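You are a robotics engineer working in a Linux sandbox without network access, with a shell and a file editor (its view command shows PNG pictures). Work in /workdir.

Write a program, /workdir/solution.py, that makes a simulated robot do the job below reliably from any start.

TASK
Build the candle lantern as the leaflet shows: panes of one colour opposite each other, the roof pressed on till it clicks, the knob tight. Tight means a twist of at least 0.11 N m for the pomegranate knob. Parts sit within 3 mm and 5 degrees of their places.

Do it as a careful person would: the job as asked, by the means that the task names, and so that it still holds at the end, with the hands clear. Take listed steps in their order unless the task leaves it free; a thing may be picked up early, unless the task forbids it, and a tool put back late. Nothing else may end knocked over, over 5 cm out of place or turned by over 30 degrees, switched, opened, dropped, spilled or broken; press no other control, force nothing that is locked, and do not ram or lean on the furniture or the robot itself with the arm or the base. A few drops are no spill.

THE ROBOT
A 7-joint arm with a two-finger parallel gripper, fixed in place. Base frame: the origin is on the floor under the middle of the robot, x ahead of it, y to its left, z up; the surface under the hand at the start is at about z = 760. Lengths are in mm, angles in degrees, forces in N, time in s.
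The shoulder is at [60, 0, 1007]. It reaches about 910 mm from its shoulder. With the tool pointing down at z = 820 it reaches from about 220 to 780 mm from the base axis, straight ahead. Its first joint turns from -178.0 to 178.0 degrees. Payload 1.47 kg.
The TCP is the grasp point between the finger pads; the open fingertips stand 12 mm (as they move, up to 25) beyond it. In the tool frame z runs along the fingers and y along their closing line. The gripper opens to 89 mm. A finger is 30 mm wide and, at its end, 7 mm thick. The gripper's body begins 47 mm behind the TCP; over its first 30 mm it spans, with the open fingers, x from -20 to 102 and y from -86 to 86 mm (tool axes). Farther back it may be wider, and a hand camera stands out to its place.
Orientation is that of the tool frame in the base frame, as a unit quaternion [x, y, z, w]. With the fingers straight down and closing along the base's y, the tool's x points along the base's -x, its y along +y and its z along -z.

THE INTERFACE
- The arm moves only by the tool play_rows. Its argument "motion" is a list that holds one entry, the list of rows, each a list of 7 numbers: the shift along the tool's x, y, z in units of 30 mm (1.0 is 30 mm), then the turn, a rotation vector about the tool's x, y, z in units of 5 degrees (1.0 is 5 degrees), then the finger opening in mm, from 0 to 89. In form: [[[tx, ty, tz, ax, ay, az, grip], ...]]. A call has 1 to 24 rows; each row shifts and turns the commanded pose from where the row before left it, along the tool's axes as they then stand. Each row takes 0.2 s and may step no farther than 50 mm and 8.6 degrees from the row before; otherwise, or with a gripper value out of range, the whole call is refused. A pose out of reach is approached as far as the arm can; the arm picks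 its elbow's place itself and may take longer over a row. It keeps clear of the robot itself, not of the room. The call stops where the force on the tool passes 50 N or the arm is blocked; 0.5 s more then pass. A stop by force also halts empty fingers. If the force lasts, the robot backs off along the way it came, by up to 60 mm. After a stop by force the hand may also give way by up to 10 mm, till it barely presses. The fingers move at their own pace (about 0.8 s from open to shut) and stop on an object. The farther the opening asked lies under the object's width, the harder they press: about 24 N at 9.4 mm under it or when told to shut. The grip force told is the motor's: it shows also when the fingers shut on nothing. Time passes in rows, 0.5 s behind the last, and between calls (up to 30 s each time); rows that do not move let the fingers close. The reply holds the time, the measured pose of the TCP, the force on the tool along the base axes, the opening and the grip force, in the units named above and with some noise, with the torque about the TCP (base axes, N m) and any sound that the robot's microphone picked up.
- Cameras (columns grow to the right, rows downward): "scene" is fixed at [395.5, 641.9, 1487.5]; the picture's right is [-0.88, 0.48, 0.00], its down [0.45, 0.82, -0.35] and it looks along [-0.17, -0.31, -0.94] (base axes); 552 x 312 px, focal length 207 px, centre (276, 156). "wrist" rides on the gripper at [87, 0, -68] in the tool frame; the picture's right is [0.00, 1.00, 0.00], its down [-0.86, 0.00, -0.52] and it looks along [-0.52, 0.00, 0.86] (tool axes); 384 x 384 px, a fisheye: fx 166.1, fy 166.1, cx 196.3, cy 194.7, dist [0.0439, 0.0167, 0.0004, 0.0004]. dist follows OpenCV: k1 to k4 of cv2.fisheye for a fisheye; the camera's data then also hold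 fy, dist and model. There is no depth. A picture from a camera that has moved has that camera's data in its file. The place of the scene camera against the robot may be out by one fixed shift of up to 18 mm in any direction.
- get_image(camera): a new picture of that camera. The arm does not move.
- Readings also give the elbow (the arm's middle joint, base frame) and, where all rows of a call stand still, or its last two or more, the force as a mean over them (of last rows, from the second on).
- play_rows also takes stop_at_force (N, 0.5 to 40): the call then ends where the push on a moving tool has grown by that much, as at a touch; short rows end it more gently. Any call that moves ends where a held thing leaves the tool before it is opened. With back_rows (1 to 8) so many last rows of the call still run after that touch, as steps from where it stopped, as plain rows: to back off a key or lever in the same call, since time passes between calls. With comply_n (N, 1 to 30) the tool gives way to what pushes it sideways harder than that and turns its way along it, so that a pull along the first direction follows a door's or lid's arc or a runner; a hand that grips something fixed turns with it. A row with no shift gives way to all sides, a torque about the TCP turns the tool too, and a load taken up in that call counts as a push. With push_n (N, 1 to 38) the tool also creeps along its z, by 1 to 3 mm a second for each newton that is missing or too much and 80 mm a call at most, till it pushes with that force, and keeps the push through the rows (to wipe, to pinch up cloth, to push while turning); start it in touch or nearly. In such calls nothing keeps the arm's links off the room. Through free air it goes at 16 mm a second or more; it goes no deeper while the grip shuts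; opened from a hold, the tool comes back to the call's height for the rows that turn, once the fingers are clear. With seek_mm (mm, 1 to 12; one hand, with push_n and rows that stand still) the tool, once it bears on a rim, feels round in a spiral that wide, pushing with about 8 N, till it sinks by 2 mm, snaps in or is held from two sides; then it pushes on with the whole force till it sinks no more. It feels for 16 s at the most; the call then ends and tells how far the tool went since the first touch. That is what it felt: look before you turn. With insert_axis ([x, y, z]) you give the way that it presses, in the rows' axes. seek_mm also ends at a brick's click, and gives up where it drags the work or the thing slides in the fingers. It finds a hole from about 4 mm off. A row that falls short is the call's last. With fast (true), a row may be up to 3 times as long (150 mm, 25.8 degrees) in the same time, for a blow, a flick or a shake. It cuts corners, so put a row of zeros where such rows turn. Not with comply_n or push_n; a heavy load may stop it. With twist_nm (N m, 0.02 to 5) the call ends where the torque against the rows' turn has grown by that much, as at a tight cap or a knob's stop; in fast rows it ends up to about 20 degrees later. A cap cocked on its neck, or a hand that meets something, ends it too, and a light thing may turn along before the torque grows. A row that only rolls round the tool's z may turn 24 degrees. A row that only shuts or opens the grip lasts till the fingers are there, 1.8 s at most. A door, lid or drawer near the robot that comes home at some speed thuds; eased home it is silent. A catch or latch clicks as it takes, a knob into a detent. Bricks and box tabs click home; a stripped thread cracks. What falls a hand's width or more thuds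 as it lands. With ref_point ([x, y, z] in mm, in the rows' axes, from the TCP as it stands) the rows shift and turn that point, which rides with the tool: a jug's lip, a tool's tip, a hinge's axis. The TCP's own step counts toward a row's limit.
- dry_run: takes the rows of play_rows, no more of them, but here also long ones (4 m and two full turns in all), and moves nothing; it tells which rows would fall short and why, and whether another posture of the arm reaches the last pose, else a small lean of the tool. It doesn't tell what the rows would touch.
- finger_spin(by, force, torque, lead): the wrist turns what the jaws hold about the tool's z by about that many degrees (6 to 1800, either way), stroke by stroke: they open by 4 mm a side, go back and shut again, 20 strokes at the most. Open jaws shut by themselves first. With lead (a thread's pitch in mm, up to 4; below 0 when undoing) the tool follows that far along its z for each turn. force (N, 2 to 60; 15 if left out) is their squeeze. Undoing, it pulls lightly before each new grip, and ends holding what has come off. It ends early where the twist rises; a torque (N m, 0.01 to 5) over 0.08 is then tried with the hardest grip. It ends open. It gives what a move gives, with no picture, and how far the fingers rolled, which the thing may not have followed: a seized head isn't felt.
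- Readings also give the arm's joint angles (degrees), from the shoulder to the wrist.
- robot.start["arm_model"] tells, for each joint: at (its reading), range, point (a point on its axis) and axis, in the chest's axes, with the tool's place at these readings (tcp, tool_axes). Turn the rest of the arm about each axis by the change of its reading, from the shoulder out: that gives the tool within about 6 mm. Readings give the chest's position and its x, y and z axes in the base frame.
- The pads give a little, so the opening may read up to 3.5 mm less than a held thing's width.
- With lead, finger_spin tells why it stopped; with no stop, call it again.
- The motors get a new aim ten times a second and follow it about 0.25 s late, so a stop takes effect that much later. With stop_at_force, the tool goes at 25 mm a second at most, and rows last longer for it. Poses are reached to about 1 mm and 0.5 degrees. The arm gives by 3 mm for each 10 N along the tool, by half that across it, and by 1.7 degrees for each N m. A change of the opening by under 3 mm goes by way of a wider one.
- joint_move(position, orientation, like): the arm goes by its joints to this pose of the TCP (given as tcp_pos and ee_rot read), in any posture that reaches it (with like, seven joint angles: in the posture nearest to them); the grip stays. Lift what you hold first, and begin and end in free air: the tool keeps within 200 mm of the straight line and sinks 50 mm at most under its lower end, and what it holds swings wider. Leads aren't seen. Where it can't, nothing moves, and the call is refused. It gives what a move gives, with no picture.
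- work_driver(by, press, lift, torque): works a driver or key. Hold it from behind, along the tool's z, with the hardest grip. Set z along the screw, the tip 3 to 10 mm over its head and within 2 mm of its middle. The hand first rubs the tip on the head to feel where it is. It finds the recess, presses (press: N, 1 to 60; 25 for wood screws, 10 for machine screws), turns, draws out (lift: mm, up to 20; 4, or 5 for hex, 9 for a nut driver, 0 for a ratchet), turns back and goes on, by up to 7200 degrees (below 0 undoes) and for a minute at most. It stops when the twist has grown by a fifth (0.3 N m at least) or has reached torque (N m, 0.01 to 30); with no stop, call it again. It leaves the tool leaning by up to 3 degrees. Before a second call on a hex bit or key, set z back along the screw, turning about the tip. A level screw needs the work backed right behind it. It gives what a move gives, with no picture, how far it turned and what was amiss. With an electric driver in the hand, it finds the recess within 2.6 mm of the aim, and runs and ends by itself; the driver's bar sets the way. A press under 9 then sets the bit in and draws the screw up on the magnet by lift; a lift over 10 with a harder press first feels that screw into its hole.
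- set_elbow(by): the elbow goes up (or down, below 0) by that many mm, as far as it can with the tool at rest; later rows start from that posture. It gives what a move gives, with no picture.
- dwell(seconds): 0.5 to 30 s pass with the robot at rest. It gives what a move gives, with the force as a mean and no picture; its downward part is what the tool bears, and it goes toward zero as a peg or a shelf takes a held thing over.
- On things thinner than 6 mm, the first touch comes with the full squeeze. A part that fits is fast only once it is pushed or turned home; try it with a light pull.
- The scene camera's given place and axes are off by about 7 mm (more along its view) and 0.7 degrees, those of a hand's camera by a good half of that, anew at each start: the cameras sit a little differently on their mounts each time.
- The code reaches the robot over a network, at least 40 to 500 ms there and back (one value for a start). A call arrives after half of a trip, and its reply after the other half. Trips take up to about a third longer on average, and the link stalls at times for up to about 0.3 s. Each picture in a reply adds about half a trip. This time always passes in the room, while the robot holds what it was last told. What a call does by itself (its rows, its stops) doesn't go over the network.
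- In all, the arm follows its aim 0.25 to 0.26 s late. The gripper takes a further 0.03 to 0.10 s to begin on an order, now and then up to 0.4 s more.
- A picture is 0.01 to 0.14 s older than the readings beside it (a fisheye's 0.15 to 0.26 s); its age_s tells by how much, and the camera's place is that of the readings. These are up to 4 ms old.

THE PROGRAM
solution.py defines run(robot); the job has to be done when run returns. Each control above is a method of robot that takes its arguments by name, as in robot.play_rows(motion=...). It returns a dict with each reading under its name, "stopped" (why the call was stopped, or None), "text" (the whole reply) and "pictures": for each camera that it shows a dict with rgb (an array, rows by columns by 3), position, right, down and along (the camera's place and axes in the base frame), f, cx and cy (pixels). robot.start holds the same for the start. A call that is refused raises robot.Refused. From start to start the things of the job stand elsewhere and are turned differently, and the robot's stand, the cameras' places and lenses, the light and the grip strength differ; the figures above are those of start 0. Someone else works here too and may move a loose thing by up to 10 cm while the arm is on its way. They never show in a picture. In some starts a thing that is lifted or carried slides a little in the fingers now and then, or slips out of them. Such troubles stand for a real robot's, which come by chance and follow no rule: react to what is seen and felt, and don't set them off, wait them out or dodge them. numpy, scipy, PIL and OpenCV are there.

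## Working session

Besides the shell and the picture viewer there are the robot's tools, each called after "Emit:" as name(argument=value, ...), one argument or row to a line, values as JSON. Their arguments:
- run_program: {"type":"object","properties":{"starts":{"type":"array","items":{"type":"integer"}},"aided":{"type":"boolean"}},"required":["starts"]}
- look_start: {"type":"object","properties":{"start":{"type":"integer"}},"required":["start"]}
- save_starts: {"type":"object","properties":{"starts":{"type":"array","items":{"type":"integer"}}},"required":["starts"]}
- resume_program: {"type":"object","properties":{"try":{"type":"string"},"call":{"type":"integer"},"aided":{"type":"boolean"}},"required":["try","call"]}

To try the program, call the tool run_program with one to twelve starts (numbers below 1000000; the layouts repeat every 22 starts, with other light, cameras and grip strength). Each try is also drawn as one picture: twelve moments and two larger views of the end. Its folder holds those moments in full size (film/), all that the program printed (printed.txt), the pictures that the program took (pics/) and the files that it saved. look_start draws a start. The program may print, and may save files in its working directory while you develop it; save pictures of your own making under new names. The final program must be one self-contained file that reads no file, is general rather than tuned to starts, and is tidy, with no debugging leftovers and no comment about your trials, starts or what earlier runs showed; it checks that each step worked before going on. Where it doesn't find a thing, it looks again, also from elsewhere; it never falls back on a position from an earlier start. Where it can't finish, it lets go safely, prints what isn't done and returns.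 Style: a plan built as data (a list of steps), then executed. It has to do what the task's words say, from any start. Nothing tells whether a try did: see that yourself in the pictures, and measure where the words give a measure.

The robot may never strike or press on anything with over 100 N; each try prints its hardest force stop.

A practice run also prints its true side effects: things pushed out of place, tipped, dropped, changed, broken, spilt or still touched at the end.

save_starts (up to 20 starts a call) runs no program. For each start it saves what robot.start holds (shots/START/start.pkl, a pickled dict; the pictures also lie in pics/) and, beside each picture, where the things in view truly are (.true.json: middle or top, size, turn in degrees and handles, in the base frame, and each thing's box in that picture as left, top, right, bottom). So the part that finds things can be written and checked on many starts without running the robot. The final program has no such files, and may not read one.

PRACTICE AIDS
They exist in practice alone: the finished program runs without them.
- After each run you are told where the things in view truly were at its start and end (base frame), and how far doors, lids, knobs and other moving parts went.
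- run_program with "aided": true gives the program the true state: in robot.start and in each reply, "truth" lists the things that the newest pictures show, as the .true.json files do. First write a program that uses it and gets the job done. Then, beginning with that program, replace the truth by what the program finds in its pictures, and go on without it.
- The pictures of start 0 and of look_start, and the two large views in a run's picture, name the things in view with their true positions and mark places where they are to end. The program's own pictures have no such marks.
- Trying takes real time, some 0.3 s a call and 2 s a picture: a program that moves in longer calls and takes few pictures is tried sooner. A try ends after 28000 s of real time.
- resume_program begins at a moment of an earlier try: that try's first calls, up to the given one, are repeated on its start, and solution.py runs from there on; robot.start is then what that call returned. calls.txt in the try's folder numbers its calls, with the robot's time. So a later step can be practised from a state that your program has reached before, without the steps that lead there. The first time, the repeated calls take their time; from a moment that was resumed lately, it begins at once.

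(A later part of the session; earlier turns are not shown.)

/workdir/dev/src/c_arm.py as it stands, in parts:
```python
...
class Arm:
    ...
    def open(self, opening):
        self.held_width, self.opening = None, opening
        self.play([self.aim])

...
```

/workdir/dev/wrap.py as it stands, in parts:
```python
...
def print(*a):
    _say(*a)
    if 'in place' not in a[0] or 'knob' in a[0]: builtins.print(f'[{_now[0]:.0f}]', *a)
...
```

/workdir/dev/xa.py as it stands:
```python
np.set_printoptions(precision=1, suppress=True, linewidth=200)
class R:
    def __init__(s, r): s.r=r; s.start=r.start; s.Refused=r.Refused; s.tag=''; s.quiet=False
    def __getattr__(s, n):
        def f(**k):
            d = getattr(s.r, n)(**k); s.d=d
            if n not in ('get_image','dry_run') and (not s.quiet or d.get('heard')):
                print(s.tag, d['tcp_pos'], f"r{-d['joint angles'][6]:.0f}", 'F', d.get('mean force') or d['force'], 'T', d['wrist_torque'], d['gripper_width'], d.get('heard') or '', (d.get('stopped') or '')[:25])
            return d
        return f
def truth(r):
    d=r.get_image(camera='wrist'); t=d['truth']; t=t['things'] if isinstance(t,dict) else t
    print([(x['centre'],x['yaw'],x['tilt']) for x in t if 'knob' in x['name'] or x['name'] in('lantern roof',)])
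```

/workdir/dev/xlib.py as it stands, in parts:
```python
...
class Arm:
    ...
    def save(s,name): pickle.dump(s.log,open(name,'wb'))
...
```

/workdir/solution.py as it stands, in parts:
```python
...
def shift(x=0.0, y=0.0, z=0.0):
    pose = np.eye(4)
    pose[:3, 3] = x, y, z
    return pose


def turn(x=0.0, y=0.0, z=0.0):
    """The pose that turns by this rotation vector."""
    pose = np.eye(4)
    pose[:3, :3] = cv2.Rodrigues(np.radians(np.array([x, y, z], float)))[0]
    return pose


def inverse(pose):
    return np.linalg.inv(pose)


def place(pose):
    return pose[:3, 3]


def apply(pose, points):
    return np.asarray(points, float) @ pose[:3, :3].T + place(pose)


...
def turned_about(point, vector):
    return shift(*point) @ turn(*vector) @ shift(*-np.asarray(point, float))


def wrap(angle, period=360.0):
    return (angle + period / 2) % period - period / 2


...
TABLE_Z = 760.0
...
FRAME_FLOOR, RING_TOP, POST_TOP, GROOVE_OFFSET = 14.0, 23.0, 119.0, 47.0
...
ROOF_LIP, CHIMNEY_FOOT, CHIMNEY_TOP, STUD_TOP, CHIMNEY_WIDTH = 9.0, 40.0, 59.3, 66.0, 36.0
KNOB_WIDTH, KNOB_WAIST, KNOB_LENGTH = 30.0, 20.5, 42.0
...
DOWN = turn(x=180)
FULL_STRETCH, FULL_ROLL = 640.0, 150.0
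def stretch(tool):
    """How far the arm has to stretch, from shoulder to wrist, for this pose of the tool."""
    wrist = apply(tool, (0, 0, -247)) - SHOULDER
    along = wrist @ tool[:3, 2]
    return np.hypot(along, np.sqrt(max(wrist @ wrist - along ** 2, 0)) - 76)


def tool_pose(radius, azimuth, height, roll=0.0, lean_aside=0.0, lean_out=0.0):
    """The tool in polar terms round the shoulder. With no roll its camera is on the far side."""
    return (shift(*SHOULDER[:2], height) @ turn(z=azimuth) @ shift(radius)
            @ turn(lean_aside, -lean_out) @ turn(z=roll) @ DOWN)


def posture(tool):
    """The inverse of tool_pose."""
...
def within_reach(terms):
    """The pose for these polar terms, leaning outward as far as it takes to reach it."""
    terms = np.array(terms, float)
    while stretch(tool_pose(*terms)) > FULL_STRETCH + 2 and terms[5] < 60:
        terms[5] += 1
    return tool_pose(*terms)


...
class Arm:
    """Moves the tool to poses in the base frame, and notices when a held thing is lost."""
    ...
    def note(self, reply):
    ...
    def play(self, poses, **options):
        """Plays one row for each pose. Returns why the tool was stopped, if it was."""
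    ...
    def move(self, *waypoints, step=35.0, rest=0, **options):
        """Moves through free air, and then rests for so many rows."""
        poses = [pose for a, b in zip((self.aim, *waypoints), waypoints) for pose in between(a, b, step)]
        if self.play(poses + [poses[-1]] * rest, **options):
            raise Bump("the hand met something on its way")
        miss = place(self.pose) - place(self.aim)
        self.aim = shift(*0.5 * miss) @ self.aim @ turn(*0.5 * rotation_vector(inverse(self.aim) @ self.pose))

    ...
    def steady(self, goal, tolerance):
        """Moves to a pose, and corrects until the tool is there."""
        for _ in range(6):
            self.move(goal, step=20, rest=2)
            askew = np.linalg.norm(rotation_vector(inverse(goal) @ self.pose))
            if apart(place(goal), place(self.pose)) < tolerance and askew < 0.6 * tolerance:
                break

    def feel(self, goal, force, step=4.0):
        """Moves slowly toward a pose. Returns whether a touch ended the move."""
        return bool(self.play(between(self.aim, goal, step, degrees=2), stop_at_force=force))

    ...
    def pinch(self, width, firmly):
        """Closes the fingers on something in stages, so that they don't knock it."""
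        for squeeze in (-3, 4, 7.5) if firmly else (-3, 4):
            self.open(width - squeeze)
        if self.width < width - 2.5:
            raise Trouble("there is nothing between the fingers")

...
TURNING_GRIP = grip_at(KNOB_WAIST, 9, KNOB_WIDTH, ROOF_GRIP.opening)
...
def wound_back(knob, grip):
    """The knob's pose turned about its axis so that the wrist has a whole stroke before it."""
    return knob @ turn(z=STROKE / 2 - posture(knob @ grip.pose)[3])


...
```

Emit:
run_program(
  starts=[220,221,222,223,224,225,226,227,228,229,230,231],
  aided=false,
)

```text
start 220: the program ran to its end; ended at 784 s after 438 calls; force stops 0; side effects: none; picture: runs/041_start220/film.png
truly, at the start (base frame, mm): lantern frame middle [372.0, 486.0, 819.0], turned -136.0 degrees; lantern candle middle [368.0, 326.0, 786.0], turned -156.0 degrees; red glass pane middle [103.0, 552.0, 821.0], turned -53.0 degrees; green glass pane middle [149.0, 587.0, 821.0], turned -53.0 degrees; red glass pane middle [242.0, 657.0, 821.0], turned -53.0 degrees; green glass pane middle [196.0, 622.0, 821.0], turned -53.0 degrees; lantern roof middle [571.0, 130.0, 802.0], turned -38.0 degrees; pomegranate knob middle [328.0, 256.0, 780.0], turned 146.0 degrees; glass pane board middle [173.0, 604.0, 773.0], turned -53.0 degrees
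truly, at the end (base frame, mm): lantern frame middle [372.0, 486.0, 819.0], turned -136.0 degrees; lantern roof middle [372.0, 486.0, 903.0], turned -46.0 degrees; pomegranate knob middle [372.0, 486.0, 949.0], turned 159.0 degrees; glass pane board middle [173.0, 604.0, 773.0], turned -53.0 degrees; lantern leaflet middle [714.0, 502.0, 893.0], turned -45.0 degrees; lantern roof board middle [542.0, 243.0, 764.0], turned -41.0 degrees; silicone spatula middle [496.0, 843.0, 854.0], turned 118.0 degrees; glass measuring jug middle [514.0, 827.0, 809.0], turned -87.0 degrees
candle: the hand met something above the candle
candle: in place
first red pane: in place
second red pane: in place
first green pane: in place
second green pane: in place
roof: in place
knob: in place

start 221: the program ran to its end; ended at 900 s after 409 calls; force stops 0; side effects: none; picture: runs/041_start221/film.png
truly, at the start (base frame, mm): lantern frame middle [360.0, 464.0, 819.0], turned 113.0 degrees; lantern candle middle [353.0, 290.0, 786.0], turned -113.0 degrees; red glass pane middle [112.0, 543.0, 821.0], turned -49.0 degrees; green glass pane middle [156.0, 581.0, 821.0], turned -49.0 degrees; red glass pane middle [243.0, 658.0, 821.0], turned -49.0 degrees; green glass pane middle [199.0, 620.0, 821.0], turned -49.0 degrees; lantern roof middle [562.0, 304.0, 802.0], turned 116.0 degrees; pomegranate knob middle [210.0, 346.0, 780.0], turned 80.0 degrees; lantern roof board middle [559.0, 226.0, 764.0], turned -50.0 degrees
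truly, at the end (base frame, mm): lantern frame middle [360.0, 464.0, 819.0], turned 113.0 degrees; red glass pane middle [341.0, 507.0, 826.0], turned -157.0 degrees; lantern roof middle [360.0, 464.0, 903.0], turned 113.0 degrees; pomegranate knob middle [360.0, 464.0, 949.0], turned 66.0 degrees; glass pane board middle [177.0, 601.0, 773.0], turned -49.0 degrees; lantern leaflet middle [702.0, 517.0, 893.0], turned -48.0 degrees; lantern roof board middle [559.0, 226.0, 764.0], turned -50.0 degrees
candle: in place
first red pane: in place
second red pane: in place
first green pane: in place
second green pane: in place
roof: in place
knob: in place

start 222: the program ran to its end; ended at 802 s after 435 calls; force stops 0; side effects: none; picture: runs/041_start222/film.png
truly, at the start (base frame, mm): lantern frame middle [278.0, 380.0, 819.0], turned -178.0 degrees; lantern candle middle [425.0, 340.0, 786.0], turned 102.0 degrees; red glass pane middle [80.0, 545.0, 821.0], turned -46.0 degrees; green glass pane middle [122.0, 585.0, 821.0], turned -46.0 degrees; red glass pane middle [205.0, 666.0, 821.0], turned -46.0 degrees; green glass pane middle [164.0, 626.0, 821.0], turned -46.0 degrees; lantern roof middle [491.0, 197.0, 802.0], turned -49.0 degrees; pomegranate knob middle [322.0, 241.0, 780.0], turned -158.0 degrees; glass pane board middle [143.0, 606.0, 773.0], turned -46.0 degrees
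truly, at the end (base frame, mm): lantern frame middle [206.0, 357.0, 819.0], turned -179.0 degrees; green glass pane middle [206.0, 404.0, 826.0], turned -179.0 degrees; lantern roof middle [206.0, 357.0, 903.0], turned 1.0 degrees; pomegranate knob middle [206.0, 357.0, 949.0], turned 167.0 degrees; glass pane board middle [142.0, 605.0, 773.0], turned -46.0 degrees; lantern roof board middle [484.0, 216.0, 764.0], turned -45.0 degrees
candle: in place
first red pane: in place
second red pane: in place
first green pane: in place
second green pane: in place
roof: in place
knob: in place

start 223: the program ran to its end; ended at 731 s after 400 calls; force stops 0; side effects: none; picture: runs/041_start223/film.png
truly, at the start (base frame, mm): lantern frame middle [331.0, 533.0, 819.0], turned 137.0 degrees; lantern candle middle [175.0, 461.0, 786.0], turned -96.0 degrees; red glass pane middle [49.0, 601.0, 821.0], turned -55.0 degrees; green glass pane middle [97.0, 634.0, 821.0], turned -55.0 degrees; red glass pane middle [192.0, 700.0, 821.0], turned -55.0 degrees; green glass pane middle [145.0, 667.0, 821.0], turned -55.0 degrees; lantern roof middle [431.0, 347.0, 802.0], turned -132.0 degrees; pomegranate knob middle [359.0, 234.0, 789.0], turned -74.0 degrees; glass pane board middle [121.0, 650.0, 773.0], turned -55.0 degrees
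truly, at the end (base frame, mm): lantern frame middle [331.0, 533.0, 819.0], turned 137.0 degrees; lantern roof middle [331.0, 533.0, 903.0], turned -133.0 degrees; pomegranate knob middle [331.0, 533.0, 949.0], turned -56.0 degrees; lantern leaflet middle [601.0, 623.0, 893.0], turned -40.0 degrees; lantern roof board middle [436.0, 326.0, 764.0], turned -48.0 degrees; glass pane board middle [121.0, 650.0, 773.0], turned -55.0 degrees
candle: in place
first red pane: in place
second red pane: in place
first green pane: in place
second green pane: in place
roof: in place
knob: in place

start 224: the program ran to its end; ended at 756 s after 419 calls; force stops 0; side effects: none; picture: runs/041_start224/film.png
truly, at the start (base frame, mm): lantern frame middle [275.0, 403.0, 819.0], turned -58.0 degrees; lantern candle middle [264.0, 556.0, 786.0], turned 54.0 degrees; red glass pane middle [60.0, 612.0, 821.0], turned -40.0 degrees; green glass pane middle [98.0, 656.0, 821.0], turned -40.0 degrees; red glass pane middle [173.0, 744.0, 821.0], turned -40.0 degrees; green glass pane middle [135.0, 700.0, 821.0], turned -40.0 degrees; lantern roof middle [541.0, 319.0, 802.0], turned -32.0 degrees; pomegranate knob middle [611.0, 122.0, 780.0], turned -76.0 degrees; lantern roof board middle [493.0, 324.0, 764.0], turned -43.0 degrees; lantern leaflet middle [656.0, 598.0, 893.0], turned -41.0 degrees
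truly, at the end (base frame, mm): lantern frame middle [275.0, 403.0, 819.0], turned -58.0 degrees; red glass pane middle [249.0, 443.0, 826.0], turned -148.0 degrees; lantern roof middle [275.0, 403.0, 903.0], turned -59.0 degrees; pomegranate knob middle [275.0, 403.0, 949.0], turned -34.0 degrees; lantern roof board middle [493.0, 324.0, 764.0], turned -43.0 degrees; glass pane board middle [116.0, 678.0, 773.0], turned -41.0 degrees
truly, parts that move: left hot plate heat dial turns from 210 (shut) to 0 (open) degrees: 210 at the start, 210 to 210 on the way, 210 at the end
candle: in place
first red pane: in place
second red pane: in place
first green pane: in place
second green pane: in place
roof: in place
knob: in place

start 225: the program ran to its end; ended at 856 s after 446 calls; force stops 0; side effects: none; picture: runs/041_start225/film.png
truly, at the start (base frame, mm): lantern frame middle [253.0, 418.0, 819.0], turned -170.0 degrees; lantern candle middle [288.0, 190.0, 786.0], turned 137.0 degrees; red glass pane middle [7.0, 624.0, 821.0], turned -71.0 degrees; green glass pane middle [62.0, 643.0, 821.0], turned -71.0 degrees; red glass pane middle [171.0, 682.0, 821.0], turned -71.0 degrees; green glass pane middle [116.0, 662.0, 821.0], turned -71.0 degrees; lantern roof middle [469.0, 284.0, 802.0], turned 48.0 degrees; pomegranate knob middle [378.0, 364.0, 789.0], turned -157.0 degrees; lantern roof board middle [414.0, 287.0, 764.0], turned -45.0 degrees; spoon rest middle [668.0, 287.0, 774.0], turned 39.0 degrees
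truly, at the end (base frame, mm): lantern frame middle [253.0, 418.0, 819.0], turned -170.0 degrees; red glass pane middle [206.0, 410.0, 826.0], turned -80.0 degrees; green glass pane middle [261.0, 372.0, 826.0], turned -170.0 degrees; lantern roof middle [253.0, 418.0, 903.0], turned 99.0 degrees; pomegranate knob middle [253.0, 418.0, 949.0], turned -92.0 degrees; lantern roof board middle [414.0, 287.0, 764.0], turned -45.0 degrees; lantern leaflet middle [564.0, 589.0, 893.0], turned -43.0 degrees; glass pane board middle [89.0, 653.0, 773.0], turned -71.0 degrees
candle: in place
first red pane: in place
second red pane: in place
first green pane: in place
second green pane: in place
roof: in place
knob: in place

start 226: the program ran to its end; ended at 809 s after 429 calls; force stops 0; side effects: none; picture: runs/041_start226/film.png
truly, at the start (base frame, mm): lantern frame middle [325.0, 449.0, 819.0], turned -43.0 degrees; lantern candle middle [298.0, 200.0, 786.0], turned -97.0 degrees; red glass pane middle [46.0, 530.0, 821.0], turned -45.0 degrees; green glass pane middle [87.0, 571.0, 821.0], turned -45.0 degrees; red glass pane middle [170.0, 652.0, 821.0], turned -45.0 degrees; green glass pane middle [129.0, 612.0, 821.0], turned -45.0 degrees; lantern roof middle [524.0, 57.0, 793.0], turned -153.0 degrees; pomegranate knob middle [219.0, 372.0, 780.0], turned -106.0 degrees; glass pane board middle [108.0, 591.0, 773.0], turned -45.0 degrees; lantern roof board middle [477.0, 306.0, 764.0], turned -45.0 degrees
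truly, at the end (base frame, mm): lantern frame middle [325.0, 449.0, 819.0], turned -43.0 degrees; red glass pane middle [290.0, 482.0, 826.0], turned -133.0 degrees; lantern roof middle [325.0, 449.0, 903.0], turned -133.0 degrees; pomegranate knob middle [325.0, 449.0, 949.0], turned -129.0 degrees; lantern roof board middle [477.0, 306.0, 764.0], turned -45.0 degrees; glass pane board middle [108.0, 591.0, 773.0], turned -45.0 degrees; lantern leaflet middle [634.0, 571.0, 893.0], turned -45.0 degrees
truly, parts that move: left hot plate heat dial turns from 210 (shut) to 0 (open) degrees: 210 at the start, 210 to 210 on the way, 210 at the end
candle: in place
first red pane: in place
second red pane: in place
first green pane: in place
second green pane: in place
roof: in place
knob: in place

start 227: the program ran to its end; ended at 1135 s after 493 calls; force stops 0; side effects: none; picture: runs/041_start227/film.png
truly, at the start (base frame, mm): lantern frame middle [559.0, 287.0, 819.0], turned 5.0 degrees; lantern candle middle [419.0, 19.0, 795.0], turned -125.0 degrees; red glass pane middle [405.0, 509.0, 821.0], turned -93.0 degrees; green glass pane middle [463.0, 507.0, 821.0], turned -93.0 degrees; red glass pane middle [579.0, 501.0, 821.0], turned -93.0 degrees; green glass pane middle [521.0, 504.0, 821.0], turned -93.0 degrees; lantern roof middle [526.0, 130.0, 800.0], turned -11.0 degrees; pomegranate knob middle [450.0, 331.0, 780.0], turned -142.0 degrees; glass pane board middle [492.0, 505.0, 773.0], turned -93.0 degrees
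truly, at the end (base frame, mm): lantern frame middle [559.0, 287.0, 819.0], turned 5.0 degrees; red glass pane middle [556.0, 334.0, 826.0], turned -175.0 degrees; green glass pane middle [512.0, 284.0, 826.0], turned -85.0 degrees; lantern roof middle [559.0, 287.0, 903.0], turned 5.0 degrees; pomegranate knob middle [559.0, 287.0, 949.0], turned 100.0 degrees; glass pane board middle [492.0, 505.0, 773.0], turned -93.0 degrees; lantern roof board middle [487.0, 19.0, 764.0], turned -98.0 degrees; lantern leaflet middle [843.0, 54.0, 893.0], turned -91.0 degrees; silicone spatula middle [897.0, 445.0, 854.0], turned 73.0 degrees; glass measuring jug middle [898.0, 421.0, 809.0], turned -132.0 degrees
candle: in place
first red pane: in place
second red pane: in place
first green pane: in place
second green pane: in place
roof: in place
knob: the part slipped out of the fingers
knob: in place

start 228: the program ran to its end; ended at 855 s after 429 calls; force stops 0; side effects: none; picture: runs/041_start228/film.png
truly, at the start (base frame, mm): lantern frame middle [408.0, 193.0, 819.0], turned 116.0 degrees; lantern candle middle [337.0, -212.0, 790.0], turned 74.0 degrees; red glass pane middle [356.0, 463.0, 821.0], turned -88.0 degrees; green glass pane middle [414.0, 466.0, 821.0], turned -88.0 degrees; red glass pane middle [530.0, 471.0, 821.0], turned -88.0 degrees; green glass pane middle [472.0, 468.0, 821.0], turned -88.0 degrees; lantern roof middle [490.0, -100.0, 802.0], turned -82.0 degrees; pomegranate knob middle [453.0, 39.0, 775.0], turned 159.0 degrees; glass pane board middle [443.0, 467.0, 773.0], turned -88.0 degrees
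truly, at the end (base frame, mm): lantern frame middle [407.0, 193.0, 819.0], turned 116.0 degrees; red glass pane middle [387.0, 236.0, 826.0], turned -154.0 degrees; lantern roof middle [407.0, 193.0, 903.0], turned -64.0 degrees; pomegranate knob middle [407.0, 193.0, 949.0], turned -173.0 degrees; glass pane board middle [443.0, 467.0, 773.0], turned -87.0 degrees; lantern roof board middle [445.0, -90.0, 764.0], turned -90.0 degrees
candle: in place
first red pane: in place
second red pane: in place
first green pane: in place
second green pane: in place
roof: in place
knob: in place

start 229: the program ran to its end; ended at 855 s after 434 calls; force stops 0; side effects: none; picture: runs/041_start229/film.png
truly, at the start (base frame, mm): lantern frame middle [443.0, 158.0, 819.0], turned 141.0 degrees; lantern candle middle [379.0, 12.0, 786.0], turned -69.0 degrees; red glass pane middle [363.0, 401.0, 821.0], turned -88.0 degrees; green glass pane middle [421.0, 404.0, 821.0], turned -88.0 degrees; red glass pane middle [537.0, 409.0, 821.0], turned -88.0 degrees; green glass pane middle [479.0, 406.0, 821.0], turned -88.0 degrees; lantern roof middle [504.0, -76.0, 802.0], turned 156.0 degrees; pomegranate knob middle [430.0, -211.0, 789.0], turned -29.0 degrees; lantern roof board middle [445.0, -140.0, 764.0], turned -90.0 degrees; lantern leaflet middle [760.0, -50.0, 893.0], turned -90.0 degrees; spoon rest middle [625.0, -320.0, 774.0], turned -6.0 degrees
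truly, at the end (base frame, mm): lantern frame middle [443.0, 158.0, 819.0], turned 142.0 degrees; red glass pane middle [407.0, 186.0, 826.0], turned -128.0 degrees; green glass pane middle [473.0, 194.0, 826.0], turned 142.0 degrees; lantern roof middle [443.0, 158.0, 903.0], turned -128.0 degrees; pomegranate knob middle [443.0, 158.0, 949.0], turned 27.0 degrees; glass pane board middle [450.0, 405.0, 773.0], turned -88.0 degrees; lantern roof board middle [445.0, -140.0, 764.0], turned -90.0 degrees; lantern leaflet middle [760.0, -50.0, 893.0], turned -90.0 degrees
candle: in place
first red pane: in place
second red pane: in place
first green pane: in place
second green pane: in place
roof: in place
knob: in place

start 230: the program ran to its end; ended at 1081 s after 513 calls; force stops 0; side effects: none; picture: runs/041_start230/film.png
truly, at the start (base frame, mm): lantern frame middle [277.0, 343.0, 819.0], turned -43.0 degrees; lantern candle middle [417.0, 121.0, 795.0], turned 176.0 degrees; red glass pane middle [112.0, 478.0, 821.0], turned -36.0 degrees; green glass pane middle [146.0, 525.0, 821.0], turned -36.0 degrees; red glass pane middle [214.0, 619.0, 821.0], turned -36.0 degrees; green glass pane middle [180.0, 572.0, 821.0], turned -36.0 degrees; lantern roof middle [498.0, 297.0, 802.0], turned 5.0 degrees; pomegranate knob middle [334.0, 231.0, 780.0], turned 150.0 degrees; glass pane board middle [163.0, 548.0, 773.0], turned -36.0 degrees
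truly, at the end (base frame, mm): lantern frame middle [277.0, 343.0, 819.0], turned -43.0 degrees; green glass pane middle [309.0, 377.0, 826.0], turned -42.0 degrees; lantern roof middle [277.0, 343.0, 903.0], turned 47.0 degrees; pomegranate knob middle [277.0, 343.0, 949.0], turned -116.0 degrees; glass pane board middle [163.0, 548.0, 773.0], turned -36.0 degrees; lantern roof board middle [508.0, 207.0, 764.0], turned -48.0 degrees
candle: the part slipped out of the fingers
candle: in place
first red pane: in place
second red pane: in place
first green pane: in place
second green pane: in place
roof: in place
knob: in place

start 231: the program ran to its end; ended at 894 s after 448 calls; force stops 0; side effects: none; picture: runs/041_start231/film.png
truly, at the start (base frame, mm): lantern frame middle [423.0, 246.0, 819.0], turned 0.0 degrees; lantern candle middle [405.0, 22.0, 795.0], turned 99.0 degrees; red glass pane middle [369.0, 454.0, 821.0], turned -74.0 degrees; green glass pane middle [425.0, 470.0, 821.0], turned -74.0 degrees; red glass pane middle [536.0, 501.0, 821.0], turned -74.0 degrees; green glass pane middle [481.0, 485.0, 821.0], turned -74.0 degrees; lantern roof middle [380.0, -106.0, 802.0], turned -87.0 degrees; pomegranate knob middle [390.0, 127.0, 780.0], turned -37.0 degrees; lantern roof board middle [445.0, -40.0, 764.0], turned -90.0 degrees; spoon rest middle [625.0, -220.0, 774.0], turned -6.0 degrees; lantern leaflet middle [753.0, 60.0, 893.0], turned -90.0 degrees
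truly, at the end (base frame, mm): lantern frame middle [423.0, 246.0, 819.0], turned 0.0 degrees; red glass pane middle [423.0, 294.0, 826.0], turned -180.0 degrees; green glass pane middle [376.0, 245.0, 826.0], turned -90.0 degrees; lantern roof middle [423.0, 246.0, 903.0], turned -90.0 degrees; pomegranate knob middle [423.0, 246.0, 949.0], turned 82.0 degrees; glass pane board middle [450.0, 476.0, 773.0], turned -73.0 degrees; lantern roof board middle [445.0, -40.0, 764.0], turned -90.0 degrees; lantern leaflet middle [753.0, 60.0, 893.0], turned -90.0 degrees
candle: in place
first red pane: in place
second red pane: in place
first green pane: in place
second green pane: in place
roof: in place
knob: in place
```

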